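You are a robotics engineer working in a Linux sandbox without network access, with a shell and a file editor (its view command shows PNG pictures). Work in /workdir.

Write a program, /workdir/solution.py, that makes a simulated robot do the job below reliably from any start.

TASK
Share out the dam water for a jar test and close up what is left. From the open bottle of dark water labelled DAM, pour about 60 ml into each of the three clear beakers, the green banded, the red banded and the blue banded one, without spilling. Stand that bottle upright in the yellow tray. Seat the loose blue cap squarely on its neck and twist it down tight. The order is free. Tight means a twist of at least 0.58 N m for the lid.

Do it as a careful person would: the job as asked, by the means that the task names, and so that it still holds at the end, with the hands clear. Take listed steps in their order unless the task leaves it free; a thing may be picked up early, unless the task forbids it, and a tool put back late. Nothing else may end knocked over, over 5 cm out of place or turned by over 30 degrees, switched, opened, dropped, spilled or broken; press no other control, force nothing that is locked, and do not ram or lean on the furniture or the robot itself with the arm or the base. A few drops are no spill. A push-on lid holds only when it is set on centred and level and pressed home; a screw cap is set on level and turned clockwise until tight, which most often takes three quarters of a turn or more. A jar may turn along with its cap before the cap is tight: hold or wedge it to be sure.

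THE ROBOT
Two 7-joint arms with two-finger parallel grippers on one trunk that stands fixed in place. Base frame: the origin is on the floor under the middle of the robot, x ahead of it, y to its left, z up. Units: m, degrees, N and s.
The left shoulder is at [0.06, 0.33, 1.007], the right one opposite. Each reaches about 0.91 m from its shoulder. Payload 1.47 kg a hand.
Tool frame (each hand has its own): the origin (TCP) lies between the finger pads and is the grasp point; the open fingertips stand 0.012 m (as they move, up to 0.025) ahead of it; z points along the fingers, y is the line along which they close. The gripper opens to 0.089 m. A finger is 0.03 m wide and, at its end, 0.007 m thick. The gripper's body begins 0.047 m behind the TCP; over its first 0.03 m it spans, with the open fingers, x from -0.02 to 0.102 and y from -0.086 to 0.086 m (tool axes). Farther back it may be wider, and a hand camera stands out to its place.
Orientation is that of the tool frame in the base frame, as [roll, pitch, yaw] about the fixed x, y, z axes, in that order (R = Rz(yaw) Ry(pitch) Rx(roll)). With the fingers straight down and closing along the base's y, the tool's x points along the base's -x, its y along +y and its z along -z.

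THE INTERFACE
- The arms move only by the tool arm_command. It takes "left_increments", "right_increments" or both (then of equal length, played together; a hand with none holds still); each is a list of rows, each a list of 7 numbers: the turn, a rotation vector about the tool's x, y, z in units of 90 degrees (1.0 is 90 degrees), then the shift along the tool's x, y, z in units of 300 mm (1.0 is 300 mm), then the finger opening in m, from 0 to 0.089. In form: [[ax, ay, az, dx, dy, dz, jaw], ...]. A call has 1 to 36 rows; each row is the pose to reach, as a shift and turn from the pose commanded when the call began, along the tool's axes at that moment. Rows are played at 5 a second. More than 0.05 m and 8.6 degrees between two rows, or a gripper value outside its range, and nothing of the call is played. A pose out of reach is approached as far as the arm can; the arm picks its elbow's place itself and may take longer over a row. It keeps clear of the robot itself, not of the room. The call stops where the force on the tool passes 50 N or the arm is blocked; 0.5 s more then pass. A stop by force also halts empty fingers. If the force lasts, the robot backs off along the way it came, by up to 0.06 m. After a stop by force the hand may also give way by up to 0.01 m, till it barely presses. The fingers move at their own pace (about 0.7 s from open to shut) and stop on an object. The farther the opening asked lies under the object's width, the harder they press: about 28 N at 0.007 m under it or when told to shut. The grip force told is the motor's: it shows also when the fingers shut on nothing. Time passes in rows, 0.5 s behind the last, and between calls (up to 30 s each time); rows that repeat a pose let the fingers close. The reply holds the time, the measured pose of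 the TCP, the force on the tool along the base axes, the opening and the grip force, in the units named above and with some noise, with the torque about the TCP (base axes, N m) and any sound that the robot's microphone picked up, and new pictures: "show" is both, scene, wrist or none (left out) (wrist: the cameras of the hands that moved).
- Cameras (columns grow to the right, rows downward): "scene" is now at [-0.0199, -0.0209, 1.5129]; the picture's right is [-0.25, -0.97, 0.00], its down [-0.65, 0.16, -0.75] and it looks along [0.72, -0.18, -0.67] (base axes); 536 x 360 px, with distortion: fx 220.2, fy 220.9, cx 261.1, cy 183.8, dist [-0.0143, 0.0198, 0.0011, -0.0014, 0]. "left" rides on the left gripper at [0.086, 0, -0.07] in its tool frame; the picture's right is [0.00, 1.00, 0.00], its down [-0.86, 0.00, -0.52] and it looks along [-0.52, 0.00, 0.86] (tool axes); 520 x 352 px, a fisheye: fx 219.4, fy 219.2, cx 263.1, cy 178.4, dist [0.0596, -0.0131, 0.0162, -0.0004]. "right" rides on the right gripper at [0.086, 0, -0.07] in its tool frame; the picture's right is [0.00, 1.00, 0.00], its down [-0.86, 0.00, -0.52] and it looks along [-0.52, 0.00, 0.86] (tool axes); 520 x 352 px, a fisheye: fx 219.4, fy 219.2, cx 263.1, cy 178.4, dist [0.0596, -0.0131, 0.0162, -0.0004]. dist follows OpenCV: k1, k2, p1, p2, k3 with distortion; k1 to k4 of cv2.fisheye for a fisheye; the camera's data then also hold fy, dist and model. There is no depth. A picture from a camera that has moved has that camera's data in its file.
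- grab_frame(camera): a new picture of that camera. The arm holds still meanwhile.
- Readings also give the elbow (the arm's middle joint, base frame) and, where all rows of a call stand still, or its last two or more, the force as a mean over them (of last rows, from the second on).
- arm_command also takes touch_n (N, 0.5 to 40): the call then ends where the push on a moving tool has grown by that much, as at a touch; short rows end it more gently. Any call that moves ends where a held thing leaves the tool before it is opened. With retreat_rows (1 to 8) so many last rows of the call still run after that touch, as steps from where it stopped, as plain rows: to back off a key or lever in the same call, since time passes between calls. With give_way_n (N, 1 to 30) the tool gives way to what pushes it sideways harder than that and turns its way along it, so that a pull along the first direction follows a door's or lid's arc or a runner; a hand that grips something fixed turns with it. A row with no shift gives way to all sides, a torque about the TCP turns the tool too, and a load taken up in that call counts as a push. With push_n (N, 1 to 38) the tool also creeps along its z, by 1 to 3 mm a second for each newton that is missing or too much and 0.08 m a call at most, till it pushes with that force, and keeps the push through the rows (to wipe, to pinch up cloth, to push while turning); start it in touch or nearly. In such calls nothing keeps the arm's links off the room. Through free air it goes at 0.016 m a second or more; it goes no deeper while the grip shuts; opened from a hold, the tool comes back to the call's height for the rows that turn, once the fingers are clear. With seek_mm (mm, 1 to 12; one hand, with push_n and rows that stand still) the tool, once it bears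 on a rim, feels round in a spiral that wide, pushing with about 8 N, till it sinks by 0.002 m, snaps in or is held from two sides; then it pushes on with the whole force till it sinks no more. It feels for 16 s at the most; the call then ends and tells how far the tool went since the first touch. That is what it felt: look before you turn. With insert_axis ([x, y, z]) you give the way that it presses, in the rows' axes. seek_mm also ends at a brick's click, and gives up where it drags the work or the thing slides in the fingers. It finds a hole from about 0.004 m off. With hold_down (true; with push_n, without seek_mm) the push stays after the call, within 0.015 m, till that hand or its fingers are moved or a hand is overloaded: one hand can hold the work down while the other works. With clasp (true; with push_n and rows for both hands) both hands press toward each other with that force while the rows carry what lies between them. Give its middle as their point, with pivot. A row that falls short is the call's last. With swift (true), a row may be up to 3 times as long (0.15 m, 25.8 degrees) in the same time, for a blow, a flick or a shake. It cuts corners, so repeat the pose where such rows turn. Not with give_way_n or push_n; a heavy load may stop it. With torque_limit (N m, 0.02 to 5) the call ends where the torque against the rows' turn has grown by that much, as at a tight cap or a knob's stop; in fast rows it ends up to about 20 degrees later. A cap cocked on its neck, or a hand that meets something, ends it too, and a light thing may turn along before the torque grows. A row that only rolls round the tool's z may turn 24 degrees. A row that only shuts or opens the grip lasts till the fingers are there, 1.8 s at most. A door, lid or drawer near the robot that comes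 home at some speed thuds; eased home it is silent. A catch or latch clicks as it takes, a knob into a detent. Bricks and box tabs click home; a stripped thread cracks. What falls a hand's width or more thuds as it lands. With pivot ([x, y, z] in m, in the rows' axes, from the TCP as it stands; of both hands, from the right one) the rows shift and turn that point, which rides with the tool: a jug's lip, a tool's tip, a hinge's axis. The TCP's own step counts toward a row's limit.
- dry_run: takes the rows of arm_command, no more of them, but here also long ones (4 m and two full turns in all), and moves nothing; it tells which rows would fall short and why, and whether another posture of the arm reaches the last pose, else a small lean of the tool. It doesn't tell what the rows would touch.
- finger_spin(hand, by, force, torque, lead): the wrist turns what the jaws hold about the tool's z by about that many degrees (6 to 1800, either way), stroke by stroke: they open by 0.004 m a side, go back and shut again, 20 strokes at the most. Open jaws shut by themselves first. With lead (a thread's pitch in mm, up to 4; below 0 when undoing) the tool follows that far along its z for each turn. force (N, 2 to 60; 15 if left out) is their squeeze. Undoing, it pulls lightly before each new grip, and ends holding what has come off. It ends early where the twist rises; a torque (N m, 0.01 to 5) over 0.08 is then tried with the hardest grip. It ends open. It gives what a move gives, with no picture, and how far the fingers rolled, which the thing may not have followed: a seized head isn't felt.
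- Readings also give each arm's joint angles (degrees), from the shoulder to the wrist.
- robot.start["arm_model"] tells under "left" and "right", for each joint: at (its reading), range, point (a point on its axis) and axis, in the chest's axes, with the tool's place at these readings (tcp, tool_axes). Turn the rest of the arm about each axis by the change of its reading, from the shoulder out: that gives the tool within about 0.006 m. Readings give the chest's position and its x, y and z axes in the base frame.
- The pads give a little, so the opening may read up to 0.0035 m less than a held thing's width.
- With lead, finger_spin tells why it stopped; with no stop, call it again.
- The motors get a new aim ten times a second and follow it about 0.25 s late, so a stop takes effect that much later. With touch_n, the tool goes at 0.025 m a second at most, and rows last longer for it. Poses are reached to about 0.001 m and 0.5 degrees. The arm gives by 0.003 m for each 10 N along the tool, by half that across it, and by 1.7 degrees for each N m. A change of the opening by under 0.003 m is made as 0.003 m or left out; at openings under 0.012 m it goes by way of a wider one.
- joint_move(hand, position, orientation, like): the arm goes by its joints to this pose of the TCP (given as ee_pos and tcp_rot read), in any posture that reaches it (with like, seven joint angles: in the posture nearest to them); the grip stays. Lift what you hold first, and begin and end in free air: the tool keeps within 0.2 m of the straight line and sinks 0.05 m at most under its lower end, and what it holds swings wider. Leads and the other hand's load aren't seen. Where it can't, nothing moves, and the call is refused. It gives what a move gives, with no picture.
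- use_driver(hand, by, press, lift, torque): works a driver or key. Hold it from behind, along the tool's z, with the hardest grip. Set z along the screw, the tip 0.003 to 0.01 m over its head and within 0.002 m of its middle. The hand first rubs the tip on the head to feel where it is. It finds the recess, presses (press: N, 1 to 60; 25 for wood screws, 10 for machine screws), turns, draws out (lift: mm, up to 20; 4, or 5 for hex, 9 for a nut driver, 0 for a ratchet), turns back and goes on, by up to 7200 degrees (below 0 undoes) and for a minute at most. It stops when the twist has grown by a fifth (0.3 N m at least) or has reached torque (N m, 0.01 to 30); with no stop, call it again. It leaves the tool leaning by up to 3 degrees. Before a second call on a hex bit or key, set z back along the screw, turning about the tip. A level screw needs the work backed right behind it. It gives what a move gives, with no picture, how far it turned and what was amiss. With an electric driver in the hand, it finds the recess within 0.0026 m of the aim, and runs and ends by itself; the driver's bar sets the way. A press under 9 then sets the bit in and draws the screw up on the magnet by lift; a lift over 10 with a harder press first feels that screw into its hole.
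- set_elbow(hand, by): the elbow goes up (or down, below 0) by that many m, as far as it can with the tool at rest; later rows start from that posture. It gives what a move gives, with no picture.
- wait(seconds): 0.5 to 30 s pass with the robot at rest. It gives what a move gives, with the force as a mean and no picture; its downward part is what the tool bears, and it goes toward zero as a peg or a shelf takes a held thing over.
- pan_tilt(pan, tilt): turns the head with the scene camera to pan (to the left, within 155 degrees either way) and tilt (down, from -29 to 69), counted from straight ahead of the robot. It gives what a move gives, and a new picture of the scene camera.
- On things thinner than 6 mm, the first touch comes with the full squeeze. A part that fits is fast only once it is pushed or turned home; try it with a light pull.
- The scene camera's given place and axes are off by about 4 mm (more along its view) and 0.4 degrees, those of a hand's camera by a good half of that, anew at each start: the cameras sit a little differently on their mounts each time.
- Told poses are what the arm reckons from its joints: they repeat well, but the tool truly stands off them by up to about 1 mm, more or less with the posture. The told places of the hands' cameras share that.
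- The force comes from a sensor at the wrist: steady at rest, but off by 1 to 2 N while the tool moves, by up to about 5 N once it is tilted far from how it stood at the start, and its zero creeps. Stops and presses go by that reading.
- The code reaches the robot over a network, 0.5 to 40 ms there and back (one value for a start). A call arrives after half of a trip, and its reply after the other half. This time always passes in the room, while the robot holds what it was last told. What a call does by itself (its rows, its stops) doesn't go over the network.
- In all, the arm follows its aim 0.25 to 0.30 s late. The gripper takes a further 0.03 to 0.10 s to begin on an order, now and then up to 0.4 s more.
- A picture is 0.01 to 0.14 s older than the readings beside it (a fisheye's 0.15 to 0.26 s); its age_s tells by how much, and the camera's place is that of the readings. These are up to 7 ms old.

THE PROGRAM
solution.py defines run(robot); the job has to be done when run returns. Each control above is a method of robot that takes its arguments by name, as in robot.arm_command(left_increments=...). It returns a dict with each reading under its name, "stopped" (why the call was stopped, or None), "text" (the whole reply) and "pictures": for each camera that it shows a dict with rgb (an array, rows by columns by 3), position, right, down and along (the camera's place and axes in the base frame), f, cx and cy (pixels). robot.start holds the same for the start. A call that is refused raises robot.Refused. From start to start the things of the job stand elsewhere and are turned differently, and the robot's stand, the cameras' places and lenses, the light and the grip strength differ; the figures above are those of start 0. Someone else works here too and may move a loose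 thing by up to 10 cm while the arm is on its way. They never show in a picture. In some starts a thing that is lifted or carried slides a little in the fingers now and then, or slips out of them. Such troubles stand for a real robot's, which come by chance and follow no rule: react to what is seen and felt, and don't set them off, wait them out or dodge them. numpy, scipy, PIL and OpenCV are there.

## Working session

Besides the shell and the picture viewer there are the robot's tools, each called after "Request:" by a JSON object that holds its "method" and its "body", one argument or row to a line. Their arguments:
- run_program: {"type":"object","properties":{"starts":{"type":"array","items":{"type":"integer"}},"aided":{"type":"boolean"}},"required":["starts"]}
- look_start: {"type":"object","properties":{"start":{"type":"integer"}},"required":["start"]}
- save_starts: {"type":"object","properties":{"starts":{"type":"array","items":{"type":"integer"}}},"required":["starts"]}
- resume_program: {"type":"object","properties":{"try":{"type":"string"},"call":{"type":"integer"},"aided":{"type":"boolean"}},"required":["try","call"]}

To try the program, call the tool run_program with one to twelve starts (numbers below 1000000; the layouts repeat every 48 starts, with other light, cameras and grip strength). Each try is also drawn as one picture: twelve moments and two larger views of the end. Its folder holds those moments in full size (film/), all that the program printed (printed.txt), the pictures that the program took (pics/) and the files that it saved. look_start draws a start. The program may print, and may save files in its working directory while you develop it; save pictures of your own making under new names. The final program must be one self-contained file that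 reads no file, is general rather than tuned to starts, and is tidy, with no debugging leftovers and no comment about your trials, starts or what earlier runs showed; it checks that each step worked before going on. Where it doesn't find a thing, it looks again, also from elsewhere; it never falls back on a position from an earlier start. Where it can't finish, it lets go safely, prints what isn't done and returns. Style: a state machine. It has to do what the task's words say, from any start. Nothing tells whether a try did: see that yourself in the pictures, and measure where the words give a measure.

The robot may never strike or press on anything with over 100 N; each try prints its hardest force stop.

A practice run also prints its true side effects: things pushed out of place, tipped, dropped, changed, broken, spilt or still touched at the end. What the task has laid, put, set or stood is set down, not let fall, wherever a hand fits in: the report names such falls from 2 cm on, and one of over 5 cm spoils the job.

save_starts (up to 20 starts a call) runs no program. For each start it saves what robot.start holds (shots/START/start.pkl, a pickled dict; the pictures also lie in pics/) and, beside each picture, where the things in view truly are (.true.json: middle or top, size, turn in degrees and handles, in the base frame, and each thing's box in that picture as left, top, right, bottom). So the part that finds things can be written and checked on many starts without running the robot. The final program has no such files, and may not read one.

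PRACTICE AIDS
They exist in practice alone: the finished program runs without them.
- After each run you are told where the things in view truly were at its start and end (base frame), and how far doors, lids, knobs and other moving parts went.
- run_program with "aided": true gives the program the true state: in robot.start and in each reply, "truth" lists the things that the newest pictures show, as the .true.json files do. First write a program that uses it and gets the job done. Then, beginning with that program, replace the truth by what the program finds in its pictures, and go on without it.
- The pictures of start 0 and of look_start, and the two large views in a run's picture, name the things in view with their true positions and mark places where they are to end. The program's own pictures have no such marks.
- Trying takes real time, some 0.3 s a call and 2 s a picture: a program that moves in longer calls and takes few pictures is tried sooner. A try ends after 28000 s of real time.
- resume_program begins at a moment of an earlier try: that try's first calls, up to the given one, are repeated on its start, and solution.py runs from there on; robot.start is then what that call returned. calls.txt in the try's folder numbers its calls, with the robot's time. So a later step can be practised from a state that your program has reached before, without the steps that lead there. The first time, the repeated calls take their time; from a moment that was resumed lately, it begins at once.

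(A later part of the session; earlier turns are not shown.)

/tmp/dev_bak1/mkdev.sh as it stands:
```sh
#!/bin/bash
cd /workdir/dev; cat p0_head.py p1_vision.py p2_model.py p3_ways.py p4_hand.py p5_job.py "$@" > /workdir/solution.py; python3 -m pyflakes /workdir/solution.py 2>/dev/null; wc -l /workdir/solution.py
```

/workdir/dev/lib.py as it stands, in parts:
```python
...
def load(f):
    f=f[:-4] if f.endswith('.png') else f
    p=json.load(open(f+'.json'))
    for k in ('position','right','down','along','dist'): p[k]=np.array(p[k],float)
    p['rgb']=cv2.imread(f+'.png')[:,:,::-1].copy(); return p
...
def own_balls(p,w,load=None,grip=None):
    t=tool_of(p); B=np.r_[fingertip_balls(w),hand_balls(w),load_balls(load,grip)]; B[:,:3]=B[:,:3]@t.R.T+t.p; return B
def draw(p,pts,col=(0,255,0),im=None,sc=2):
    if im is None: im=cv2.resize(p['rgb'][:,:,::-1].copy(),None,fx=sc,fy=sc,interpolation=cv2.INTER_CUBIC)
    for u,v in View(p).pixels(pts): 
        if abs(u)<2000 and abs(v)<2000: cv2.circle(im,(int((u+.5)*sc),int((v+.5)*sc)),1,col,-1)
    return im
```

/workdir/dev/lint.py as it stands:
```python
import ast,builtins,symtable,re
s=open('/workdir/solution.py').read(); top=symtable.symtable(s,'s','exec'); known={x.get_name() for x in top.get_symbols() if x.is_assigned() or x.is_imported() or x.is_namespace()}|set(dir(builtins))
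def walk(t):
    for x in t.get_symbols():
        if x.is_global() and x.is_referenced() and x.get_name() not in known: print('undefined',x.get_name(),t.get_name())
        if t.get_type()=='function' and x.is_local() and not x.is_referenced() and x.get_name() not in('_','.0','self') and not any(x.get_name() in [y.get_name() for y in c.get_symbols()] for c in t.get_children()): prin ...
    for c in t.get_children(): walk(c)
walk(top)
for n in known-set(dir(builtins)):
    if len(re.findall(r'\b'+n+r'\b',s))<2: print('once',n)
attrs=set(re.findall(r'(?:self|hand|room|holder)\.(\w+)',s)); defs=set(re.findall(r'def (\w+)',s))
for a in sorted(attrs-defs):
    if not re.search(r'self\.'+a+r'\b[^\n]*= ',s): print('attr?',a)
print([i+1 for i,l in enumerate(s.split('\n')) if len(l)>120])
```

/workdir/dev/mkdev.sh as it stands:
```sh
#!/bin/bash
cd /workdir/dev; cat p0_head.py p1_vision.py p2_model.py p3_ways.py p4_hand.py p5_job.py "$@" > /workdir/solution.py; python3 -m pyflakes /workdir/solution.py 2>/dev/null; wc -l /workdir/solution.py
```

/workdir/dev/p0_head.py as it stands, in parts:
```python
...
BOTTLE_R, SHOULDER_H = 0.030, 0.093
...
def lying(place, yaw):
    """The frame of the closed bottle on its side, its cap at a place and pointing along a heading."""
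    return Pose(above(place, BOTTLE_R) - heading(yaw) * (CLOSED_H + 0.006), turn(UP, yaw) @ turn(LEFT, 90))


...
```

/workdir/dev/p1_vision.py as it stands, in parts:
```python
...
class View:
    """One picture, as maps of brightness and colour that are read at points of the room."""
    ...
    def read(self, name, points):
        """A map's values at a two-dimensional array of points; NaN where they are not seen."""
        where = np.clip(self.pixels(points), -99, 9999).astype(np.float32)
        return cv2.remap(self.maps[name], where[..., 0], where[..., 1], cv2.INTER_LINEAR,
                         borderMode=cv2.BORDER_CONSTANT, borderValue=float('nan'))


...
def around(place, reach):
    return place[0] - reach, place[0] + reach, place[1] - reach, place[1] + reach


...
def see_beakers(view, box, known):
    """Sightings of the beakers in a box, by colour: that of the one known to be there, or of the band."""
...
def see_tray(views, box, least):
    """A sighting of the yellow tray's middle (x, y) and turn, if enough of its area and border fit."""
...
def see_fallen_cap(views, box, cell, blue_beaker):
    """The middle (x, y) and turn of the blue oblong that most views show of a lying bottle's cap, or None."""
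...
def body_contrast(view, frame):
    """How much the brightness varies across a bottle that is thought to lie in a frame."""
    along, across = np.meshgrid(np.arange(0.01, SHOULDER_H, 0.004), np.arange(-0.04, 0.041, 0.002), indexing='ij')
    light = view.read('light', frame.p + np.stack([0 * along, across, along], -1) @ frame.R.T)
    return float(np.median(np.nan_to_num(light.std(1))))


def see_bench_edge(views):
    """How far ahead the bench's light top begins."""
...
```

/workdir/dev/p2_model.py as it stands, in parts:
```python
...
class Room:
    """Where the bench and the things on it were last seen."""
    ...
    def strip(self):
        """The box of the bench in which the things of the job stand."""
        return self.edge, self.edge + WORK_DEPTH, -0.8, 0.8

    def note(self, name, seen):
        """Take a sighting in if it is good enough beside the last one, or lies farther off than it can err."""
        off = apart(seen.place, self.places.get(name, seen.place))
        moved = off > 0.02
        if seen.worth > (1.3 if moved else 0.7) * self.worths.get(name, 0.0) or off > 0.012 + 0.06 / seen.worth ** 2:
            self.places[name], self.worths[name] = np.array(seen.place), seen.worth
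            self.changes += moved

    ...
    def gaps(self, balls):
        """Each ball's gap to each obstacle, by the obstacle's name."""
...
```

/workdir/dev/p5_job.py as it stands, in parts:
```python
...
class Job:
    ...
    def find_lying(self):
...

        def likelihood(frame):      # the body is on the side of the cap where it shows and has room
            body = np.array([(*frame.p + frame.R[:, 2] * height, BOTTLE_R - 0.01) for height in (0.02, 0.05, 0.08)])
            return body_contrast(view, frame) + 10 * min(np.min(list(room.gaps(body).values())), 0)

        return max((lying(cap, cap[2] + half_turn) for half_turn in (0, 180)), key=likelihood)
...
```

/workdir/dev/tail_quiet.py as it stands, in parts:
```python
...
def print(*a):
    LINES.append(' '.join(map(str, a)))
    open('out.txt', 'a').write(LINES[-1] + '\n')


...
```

```bash
cd /workdir/dev; cat p4_hand.py; cat tail_fallen.py; cat lib.py; ls ../runs/047_start3038 ../runs/047_start3038/pics; cat ../runs/047_start3038/printed.txt; ls t_fall*
```

```text
# --------------------------------------------------------------------------- moving

class Stuck(Exception):
    """A step can't be done as things stand."""


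class NoWay(Stuck):
    """A hand can't get to a thing."""


class Hand:
    """One arm of the robot: its readings, what it holds, and its moves to poses of the base frame."""

    WIDTHS = {'bottle': 2 * BOTTLE_R, 'cap': 2 * CAP_R}

    def __init__(self, robot, name):
        start = robot.start
        chest = Pose(np.array(start['chest position']), np.array(start['chest axes']).T)
        self.robot, self.name, self.side = robot, name, 1 if name == 'left' else -1
        self.model = ArmModel(start['arm_model'][name], chest)
        self.jaw, self.load, self.grip = OPEN, None, None
        self.first_grip = self.drum = self.lie = None
        self.way_in, self.goals = [], []
        self.note(start)

    def note(self, reply):
        """Take this arm's readings from a reply."""
        angles = reply[f'{self.name}_tcp_rot']
        self.pose = Pose(np.array(reply[f'{self.name}_ee_pos']),
                         Rotation.from_euler('xyz', angles, degrees=True).as_matrix())
        self.posture = np.radians(reply[f'{self.name}_joint angles'])
        self.width = reply[f'{self.name}_width']
        if self.load and not self.holds(self.load):
            lost, self.load = self.load, None
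            raise Stuck(f'the {lost} has left the {self.name} hand')
        return reply

    def holds(self, thing):
        return -0.005 < self.width - self.WIDTHS[thing] < 0.003

    def bearing(self, place):
        """The heading from the shoulder to a place."""
        shoulder = self.model.points[0]
        return math.degrees(math.atan2(place[1] - shoulder[1], place[0] - shoulder[0]))

    def repeats(self, goal):
        """How often the hand has set out anew for about the same goal."""
        tries = sum(apart(goal.p, each.p) < 0.025 and np.abs(goal.R - each.R).max() < 0.1 for each in self.goals)
        return max(tries - 1, 0)

    def frame_for(self, grip):
        """The pose of a thing that the hand has in a grip."""
        axes = self.pose.R @ grip.R.T
        return Pose(self.pose.p - axes @ grip.p, axes)

    def load_height(self):
        """How high over the bench the held thing's foot is."""
        return self.frame_for(self.grip).p[2] - BENCH

    def balls(self, with_load=True):
        on_tool = np.r_[fingertip_balls(self.width), hand_balls(self.width),
                        load_balls(self.load if with_load else None, self.grip)]
        balls = self.model.balls(self.posture[None], on_tool)[0]
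        balls[:len(on_tool), :3] = on_tool[:, :3] @ self.pose.R.T + self.pose.p
        return balls

    def rows(self, poses):
        here = self.pose
        rows = [np.r_[Rotation.from_matrix(here.R.T @ pose.R).as_rotvec() / (math.pi / 2),
                      (pose.p - here.p) @ here.R / 0.3, self.jaw].tolist() for pose in poses]
        return {f'{self.name}_increments': rows}

    def play(self, poses, **options):
        return self.note(self.robot.arm_command(**self.rows(poses), **options))

    def reaches(self, route):
        return 'every row is in reach' in self.robot.dry_run(**self.rows(route))['text']

    def move(self, *route, step=0.03, swing=7.0, rest=1, within=0.008):
        """Go through free air along straight lines."""
        poses = path([self.pose, *route], step, swing)[1:] + [route[-1]] * rest
        for first in range(0, len(poses), MOST_ROWS):
            stopped = self.play(poses[first:first + MOST_ROWS])['stopped']
            if stopped:
                raise Stuck(f'the {self.name} hand was stopped: {stopped}')
        if np.linalg.norm(self.pose.p - route[-1].p) > within:
            raise Stuck(f'the {self.name} hand fell short')

    def swing(self, pose, posture=None):
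        """Go by the joints from one free pose to another."""
        if posture is None:
            posture = self.model.postures_for(stacked([pose]))[0]
        if np.abs(posture - self.posture).max() > 0.03:
            angles = Rotation.from_matrix(pose.R).as_euler('xyz', degrees=True)
            self.note(self.robot.joint_move(hand=self.name, position=pose.p.tolist(), orientation=angles.tolist(),
                                            like=np.degrees(posture).tolist()))

    def feel(self, rise, force):
        """Go gently up (or down, below zero) until a force resists; whether one did."""
        poses = between(self.pose, shifted(self.pose, UP * rise), max(0.0015, abs(rise) / MOST_ROWS), 1)
        return bool(self.play(poses, touch_n=force)['stopped'])

    def set_jaw(self, jaw):
        self.jaw = jaw
        self.play([self.pose] * 3)

    def close_on(self, thing, grip, drum=None):
        """Grip a thing; with the name of its blue drum, also note where the camera sees that."""
        self.set_jaw(self.WIDTHS[thing] - 0.015)
        if not self.holds(thing):
            raise Stuck(f'the {self.name} hand has not got the {thing}')
        self.load, self.grip, self.first_grip, self.drum = thing, grip, grip, drum
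        if drum:
            self.lie = self.see_drum(self.picture())

    def see_drum(self, picture):
        """How the load lies.  One that isn't seen is taken to have sunk, and is put down by touch alone."""
        lie = see_held(picture, self.frame_for(self.grip), self.drum, hanging=self.load == 'bottle')
        if lie is None:
            self.grip, self.drum = shifted(self.grip, UP * SINK), None
            raise Stuck(f'the {self.load} is not seen between the fingers')
        return lie

    def has_slid(self, picture, least=0.0015, depth_share=0.3):
        """Whether a carried thing has slid or tipped in the fingers; if so, the grip is brought up to date.

        The camera judges distance less well than direction, so only a share of a shift in depth counts.
        """
        if not (self.load and self.drum):
            return False
        lie, top = self.see_drum(picture), UP * BLUE_DRUMS[self.drum][0]
        slide, pitch = (lie.shift - self.lie.shift) * (1, 0, 1), lie.pitch - self.lie.pitch
        sight = top - self.grip.p - self.grip.R @ CAMERA
        in_depth = sight * (slide @ sight) / (sight @ sight)
        if np.linalg.norm(slide - (1 - depth_share) * in_depth) < least:
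            return False
        print(f'  the {self.load} has slid by {1000 * np.linalg.norm(slide):.0f} mm')
        back = turn(LEFT, -pitch)
        self.grip = carried(self.grip, Pose(top - back @ (top + slide), back))
        return True

    def check_grip(self):
        if np.linalg.norm(self.grip.p - self.first_grip.p) > 0.012:
            raise Stuck(f'the {self.load} has slid too far and has to be gripped anew')

    def twists_by(self, torque):
        """Whether what is between the fingers withstands a clockwise torque without turning far."""
        jaw = self.jaw
        self.set_jaw(0.02)
        start, twist = self.pose, 0.0
        rest = np.array(self.play([start] * 3)[f'{self.name}_moment'])
        for _ in range(10):
            reply = self.play([Pose(self.pose.p, self.pose.R @ turn(UP, 0.7))] * 3)
            twist = (rest - reply[f'{self.name}_moment']) @ start.R[:, 2]
            if twist > torque:
                break
        self.set_jaw(jaw)
        print(f'  the cap bears a twist of {twist:.2f} N m')
        return twist > torque

    def spin(self, by, **options):
        """Turn the cap between the fingers stroke by stroke; how far, and whether it then bound."""
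        reply = self.robot.finger_spin(hand=self.name, by=by, force=20, lead=math.copysign(LEAD, by), **options)
        self.note(reply)
        self.jaw = self.width
        return reply['fingers rolled'], 'rose to the torque' in reply['text']

    def let_go(self):
        """Open the fingers; less wide when they point down, as round the cap, where room is scarce."""
        narrow, self.load = self.load != 'bottle' and self.pose.R[2, 2] < -0.8, None
        self.set_jaw(CAP_JAW if narrow else OPEN)

    def wait(self, seconds):
        self.note(self.robot.wait(seconds=seconds))

    def eye(self):
        return self.pose.p + self.pose.R @ CAMERA

    def picture(self):
        """A new picture, placed by the tool's own reading so that what it shows fits the tool's moves."""
        return {**self.robot.grab_frame(camera=self.name)['pictures'][self.name], 'position': self.eye()}


def run(robot):
    job = Job(robot)
    job.cap, job.shares = 'tight', dict.fromkeys(BEAKERS, 60.0)
    plan0, look0 = job.plan, job.find_lying

    def plan(hand, ways, start, jaw, touches):
        p = plan0(hand, ways, start, jaw, touches)
        print('   plan', hand.name, start, p and (round(p.worth, 1), np.round(p.detail.place, 3), np.round(p.detail.grip.p[2], 3), round(math.degrees(math.asin(-p.detail.grip.R[2, 2])))))
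        return p

    def look():
        f = look0()
        print('   middle', (f.p + f.R[:, 2] * 0.066).round(3), f.R[:, 2].round(2))
        return f
    job.plan, job.find_lying = plan, look
    job.run()
import json,glob,sys,time,pickle,os
from truth import truth
for f in ('p0_head.py','p1_vision.py','p2_model.py','p3_ways.py','p4_hand.py','p5_job.py'):
    exec(compile(open('/workdir/dev/'+f).read(),f,'exec'))
np.set_printoptions(precision=4,suppress=True,linewidth=160)
def load(f):
    f=f[:-4] if f.endswith('.png') else f
    p=json.load(open(f+'.json'))
    for k in ('position','right','down','along','dist'): p[k]=np.array(p[k],float)
    p['rgb']=cv2.imread(f+'.png')[:,:,::-1].copy(); return p
def tool_of(p):
    C=np.array([[0,1,0],[-0.8563,0,-0.5166],[-0.5166,0,0.8563]]).T
    R=np.array([p['right'],p['down'],p['along']]).T@C.T
    R=Rotation.from_matrix(R).as_matrix()
    return Pose(p['position']-R@CAMERA,R)
def frame_of(p,grip):
    t=tool_of(p); A=t.R@grip.R.T; return Pose(t.p-A@grip.p,A)
def own_balls(p,w,load=None,grip=None):
    t=tool_of(p); B=np.r_[fingertip_balls(w),hand_balls(w),load_balls(load,grip)]; B[:,:3]=B[:,:3]@t.R.T+t.p; return B
def draw(p,pts,col=(0,255,0),im=None,sc=2):
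    if im is None: im=cv2.resize(p['rgb'][:,:,::-1].copy(),None,fx=sc,fy=sc,interpolation=cv2.INTER_CUBIC)
    for u,v in View(p).pixels(pts): 
        if abs(u)<2000 and abs(v)<2000: cv2.circle(im,(int((u+.5)*sc),int((v+.5)*sc)),1,col,-1)
    return im
../runs/047_start3038:
calls.txt
film
film.png
pics
printed.txt
solution.py

../runs/047_start3038/pics:
205_right.json
205_right.png
206_left.json
206_left.png
209_right.json
209_right.png
210_left.json
210_left.png
213_right.json
213_right.png
214_left.json
214_left.png
218_left.json
218_left.png
224_right.json
224_right.png
225_left.json
225_left.png
229_right.json
229_right.png
230_left.json
230_left.png
233_right.json
233_right.png
234_left.json
234_left.png
237_left.json
237_left.png
244_right.json
244_right.png
245_left.json
245_left.png
248_right.json
248_right.png
249_left.json
249_left.png
252_right.json
252_right.png
253_left.json
253_left.png
257_left.json
257_left.png
263_right.json
263_right.png
264_left.json
264_left.png
267_right.json
267_right.png
268_left.json
268_left.png
272_right.json
272_right.png
273_left.json
273_left.png
276_left.json
276_left.png
282_right.json
282_right.png
283_left.json
283_left.png
287_right.json
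287_right.png
288_left.json
288_left.png
291_right.json
291_right.png
292_left.json
292_left.png
295_left.json
295_left.png
301_right.json
301_right.png
302_left.json
302_left.png
306_right.json
306_right.png
307_left.json
307_left.png
310_right.json
310_right.png
311_left.json
311_left.png
314_left.json
314_left.png
321_right.json
321_right.png
322_left.json
322_left.png
325_right.json
325_right.png
326_left.json
326_left.png
329_right.json
329_right.png
330_left.json
330_left.png
survey
pick_up_fallen
   middle [ 0.737 -0.031  0.91 ] [-0.63  0.78  0.  ]
   plan right swing None
   plan right here None
  the right hand has no clear way to the bottle
recover
survey
pick_up_fallen
   middle [ 0.736 -0.03   0.91 ] [-0.63  0.78  0.  ]
   plan right swing None
   plan right here None
  the right hand has no clear way to the bottle
recover
survey
pick_up_fallen
   middle [ 0.739 -0.03   0.91 ] [-0.67  0.74  0.  ]
   plan right swing None
   plan right here None
  the right hand has no clear way to the bottle
recover
survey
pick_up_fallen
   middle [ 0.737 -0.03   0.91 ] [-0.63  0.78  0.  ]
   plan right swing None
   plan right here None
  the right hand has no clear way to the bottle
recover
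survey
pick_up_fallen
   middle [ 0.737 -0.031  0.91 ] [-0.63  0.78  0.  ]
   plan right swing None
   plan right here None
  the right hand has no clear way to the bottle
recover
survey
pick_up_fallen
   middle [ 0.737 -0.031  0.91 ] [-0.63  0.78  0.  ]
   plan right swing None
   plan right here None
  the right hand has no clear way to the bottle
recover
survey
give_up
recover
Not done: the bottle is not in the tray
t_fall.py
t_fall2.py
t_fall3.py
t_fall4.py
t_fall5.py
```

```bash
cd /workdir/dev; cat > t_side.py <<'E'
from lib import *
run=sys.argv[1]
fs=sorted(glob.glob(f'/workdir/runs/{run}/pics/*.png'))[:7]
room=Room(); views=[]
for f in fs[:6]:
    p=load(f); v=View(p,own_balls(p,0.089)); views.append(v)
room.edge=see_bench_edge(views[:2])
for v in views:
    for c,s in see_beakers(v,room.strip(),room.places).items(): room.note(c,s)
    t=see_tray([v],room.strip(),0.62)
    if t: room.note('tray',t)
print(room.edge,room.places)
cap=see_fallen_cap(views,room.strip(),0.002,room.places['blue'])
p=load(fs[6]); view=View(p,own_balls(p,0.089))
cap=see_fallen_cap([view],around(cap,0.045),0.001,room.places['blue'])
print(cap)
im=None
for ht,col in ((0,(0,255,0)),(180,(0,0,255))):
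    frame=lying(cap,cap[2]+ht)
    body = np.array([(*frame.p + frame.R[:, 2] * height, BOTTLE_R - 0.01) for height in (0.02, 0.05, 0.08)])
    g=room.gaps(body)
    print(ht,(frame.p+frame.R[:,2]*.066).round(3),'contrast',[round(body_contrast(v,frame),3) for v in [view]+views],{k:round(float(x.min()),4) for k,x in g.items()})
    im=draw(p,np.array([frame.p+frame.R[:,2]*h+frame.R[:,1]*s*.03 for h in np.arange(0,.1,.004) for s in (-1,1)]),col,im)
cv2.imwrite('/tmp/a.png',im)
E
python3 t_side.py 047_start3038
```

```text
0.552 {'red': array([ 0.7193, -0.0402]), 'blue': array([0.6109, 0.0044]), 'green': array([0.7168, 0.0937]), 'tray': array([ 0.677,  0.43 , 72.   ])}
[  0.7     0.015 129.   ]
0 [ 0.738 -0.032  0.91 ] contrast [0.756, 0.37, 0.163, 0.395, 0.24, 0.246, 0.131] {'bench': 0.01, 'equipment': 0.0703, 'red': -0.0343, 'blue': 0.0647, 'green': 0.0591, 'tray': 0.2722}
180 [0.662 0.062 0.91 ] contrast [0.306, 0.3, 0.352, 0.274, 0.296, 0.264, 0.335] {'bench': 0.01, 'equipment': 0.1659, 'red': 0.0469, 'blue': 0.0199, 'green': 0.0068, 'tray': 0.1758}
```

View /tmp/a.png

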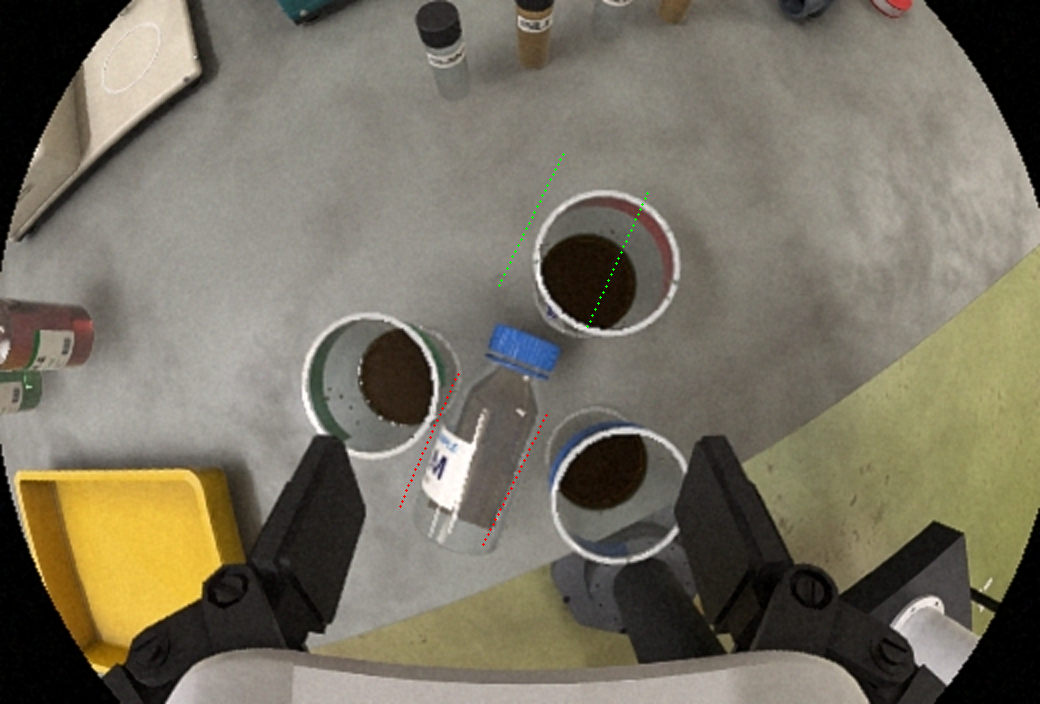

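```bash
cd /workdir/dev; python3 - <<'E'
s=open('p5_job.py').read()
old="""        def likelihood(frame):      # the body is on the side of the cap where it shows and has room
            body = np.array([(*frame.p + frame.R[:, 2] * height, BOTTLE_R - 0.01) for height in (0.02, 0.05, 0.08)])
            return body_contrast(view, frame) + 10 * min(np.min(list(room.gaps(body).values())), 0)
"""
new="""        def likelihood(frame):      # the body is on the side of the cap where it has room, and where it shows
            body = np.array([(*frame.p + frame.R[:, 2] * height, BOTTLE_R / 2) for height in (0.02, 0.05, 0.08)])
            return np.min(list(room.gaps(body).values())) > 0, body_contrast(view, frame)
"""
assert old in s
open('p5_job.py','w').write(s.replace(old,new))
E
./mkdev.sh tail_fallen.py
```

```text
1712 /workdir/solution.py
```

Request:
{"method": "resume_program", "body": {
  "try": "029_start3038",
  "call": 171
}}

```text
start 3038: the program ran to its end; ended at 449 s after 92 calls; force stops 0; side effects: none; picture: runs/049_start3038/film.png
truly, at the start (base frame, m): sample bottle middle [0.711, 0.181, 0.946], turned 108.0 degrees; green banded beaker middle [0.717, 0.088, 0.925], turned -88.0 degrees; red banded beaker middle [0.72, -0.045, 0.925], turned -171.0 degrees; blue banded beaker middle [0.611, -0.001, 0.925], turned -45.0 degrees; yellow fittings tray top [0.672, 0.42, 0.883], turned -109.0 degrees
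truly, at the end (base frame, m): sample bottle middle [0.663, 0.435, 0.95], turned -93.0 degrees; green banded beaker middle [0.718, 0.088, 0.925], turned -88.0 degrees; red banded beaker middle [0.72, -0.045, 0.925], turned -171.0 degrees; blue banded beaker middle [0.611, -0.001, 0.925], turned -45.0 degrees; yellow fittings tray top [0.672, 0.42, 0.883], turned -109.0 degrees; lid middle [0.663, 0.435, 1.013], turned -177.0 degrees; fittings tray middle [0.672, 0.42, 0.9], turned -109.0 degrees
truly, parts that move: turbidity meter power button slides from 0 (shut) to 3 (open) mm: -0 at the start, -0 to -0 on the way, -0 at the end; turbidity meter zero button slides from 0 (shut) to 3 (open) mm: -0 at the start, -0 to -0 on the way, -0 at the end; turbidity meter read button slides from 0 (shut) to 3 (open) mm: -0 at the start, -0 to -0 on the way, -0 at the end; left glassware cupboard door turns from 0 (shut) to 100 (open) degrees: 0 at the start, 0 to 0 on the way, 0 at the end; acidity meter read button slides from 0 (shut) to 3 (open) mm: -0 at the start, -0 to -0 on the way, -0 at the end; electrode arm slides from 0 (shut) to 90 (open) mm: 0.1 at the start, 0.1 to 0.1 on the way, 0.1 at the end; vials drawer slides from 0 (shut) to 368 (open) mm: 0 at the start, 0 to 0 on the way, 0 at the end; acidity meter power button slides from 0 (shut) to 3 (open) mm: -0 at the start, -0 to -0 on the way, -0 at the end
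survey
pick_up_fallen
   middle [0.661 0.063 0.91 ] [ 0.63 -0.78  0.  ]
   plan left here (np.float64(-10.8), array([0.62 , 0.114, 0.91 ]), np.float64(0.018), -15)
recover
   plan left here (np.float64(-13.6), array([0.662, 0.195]), np.float64(0.018), -15)
survey
pick_up_fallen
   middle [0.669 0.2   0.91 ] [0.98 0.21 0.  ]
   plan left here (np.float64(-1.5), array([0.605, 0.186, 0.91 ]), np.float64(0.04), 0)
recover
   plan left here (np.float64(-1.3), array([0.597, 0.195]), np.float64(0.04), 0)
survey
take_bottle
   plan left swing (np.float64(-1.7), array([0.596, 0.201]), np.float64(0.062), 22)
   plan left here (np.float64(-1.7), array([0.594, 0.2  ]), np.float64(0.062), 22)
stand_in_tray
   plan left here (np.float64(-0.4), array([0.662, 0.435]), np.float64(0.062), 22)
survey
Done.
```

```bash
cd /workdir/dev; ./mkdev.sh; cp ../solution.py clean_v7.py; python3 lint.py | tail -20; awk 'length>120' ../solution.py; cat mall.sh; time ./mall.sh | tail -8
```

```text
1694 /workdir/solution.py
unused step path
unused swing path
unused place band_colour
unused box see_leaning
unused mark genexpr
unused jaw fingertip_balls
unused linkage hand_balls
unused radius gaps
unused level gaps
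unused worth foresee
unused grip ways_to_pour
unused here rows
unused others free_spots
attr? DRUMS
attr? WIDTHS
[]
#!/bin/bash
cd /workdir/dev; python3 mock.py $1 $(seq 0 2 47) > /tmp/ma.txt 2>&1 & python3 mock.py $1 $(seq 1 2 47) > /tmp/mb.txt 2>&1; wait
cat /tmp/ma.txt /tmp/mb.txt | sort -n > /tmp/mock_all.txt; grep -c "Done" /tmp/mock_all.txt; awk '!/Done. takes [23] rec 0/ || /\[\(-([5-9]|[1-9][0-9])\./' /tmp/mock_all.txt | cut -c1-150; echo takes3: $(grep "takes 3" /tmp/mock_all.txt | cut -d' ' -f1)
48
13 Done. takes 2 rec 0 cap right sim 326 cpu 7 worst [(-7.7, 'bottle', 'left'), (-2.7, 'cap', 'left')]
32 Done. takes 2 rec 0 cap left sim 291 cpu 5 worst [(-5.7, 'bottle', 'left'), (-2.9, 'cap', 'left')]
36 Done. takes 2 rec 0 cap left sim 300 cpu 6 worst [(-6.0, 'bottle', 'right'), (-3.2, 'cap', 'left')]
39 Done. takes 2 rec 0 cap right sim 291 cpu 6 worst [(-10.1, 'bottle', 'right'), (-4.6, 'cap', 'right')]
41 Done. takes 2 rec 0 cap left sim 304 cpu 6 worst [(-9.0, 'bottle', 'right'), (-6.2, 'bottle', 'right')]
43 Done. takes 2 rec 0 cap right sim 290 cpu 6 worst [(-8.6, 'bottle', 'right'), (-4.7, 'cap', 'right')]
takes3: 6 11 24 27 33
real	2m42.850s
user	5m19.246s
sys	0m0.469s
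```

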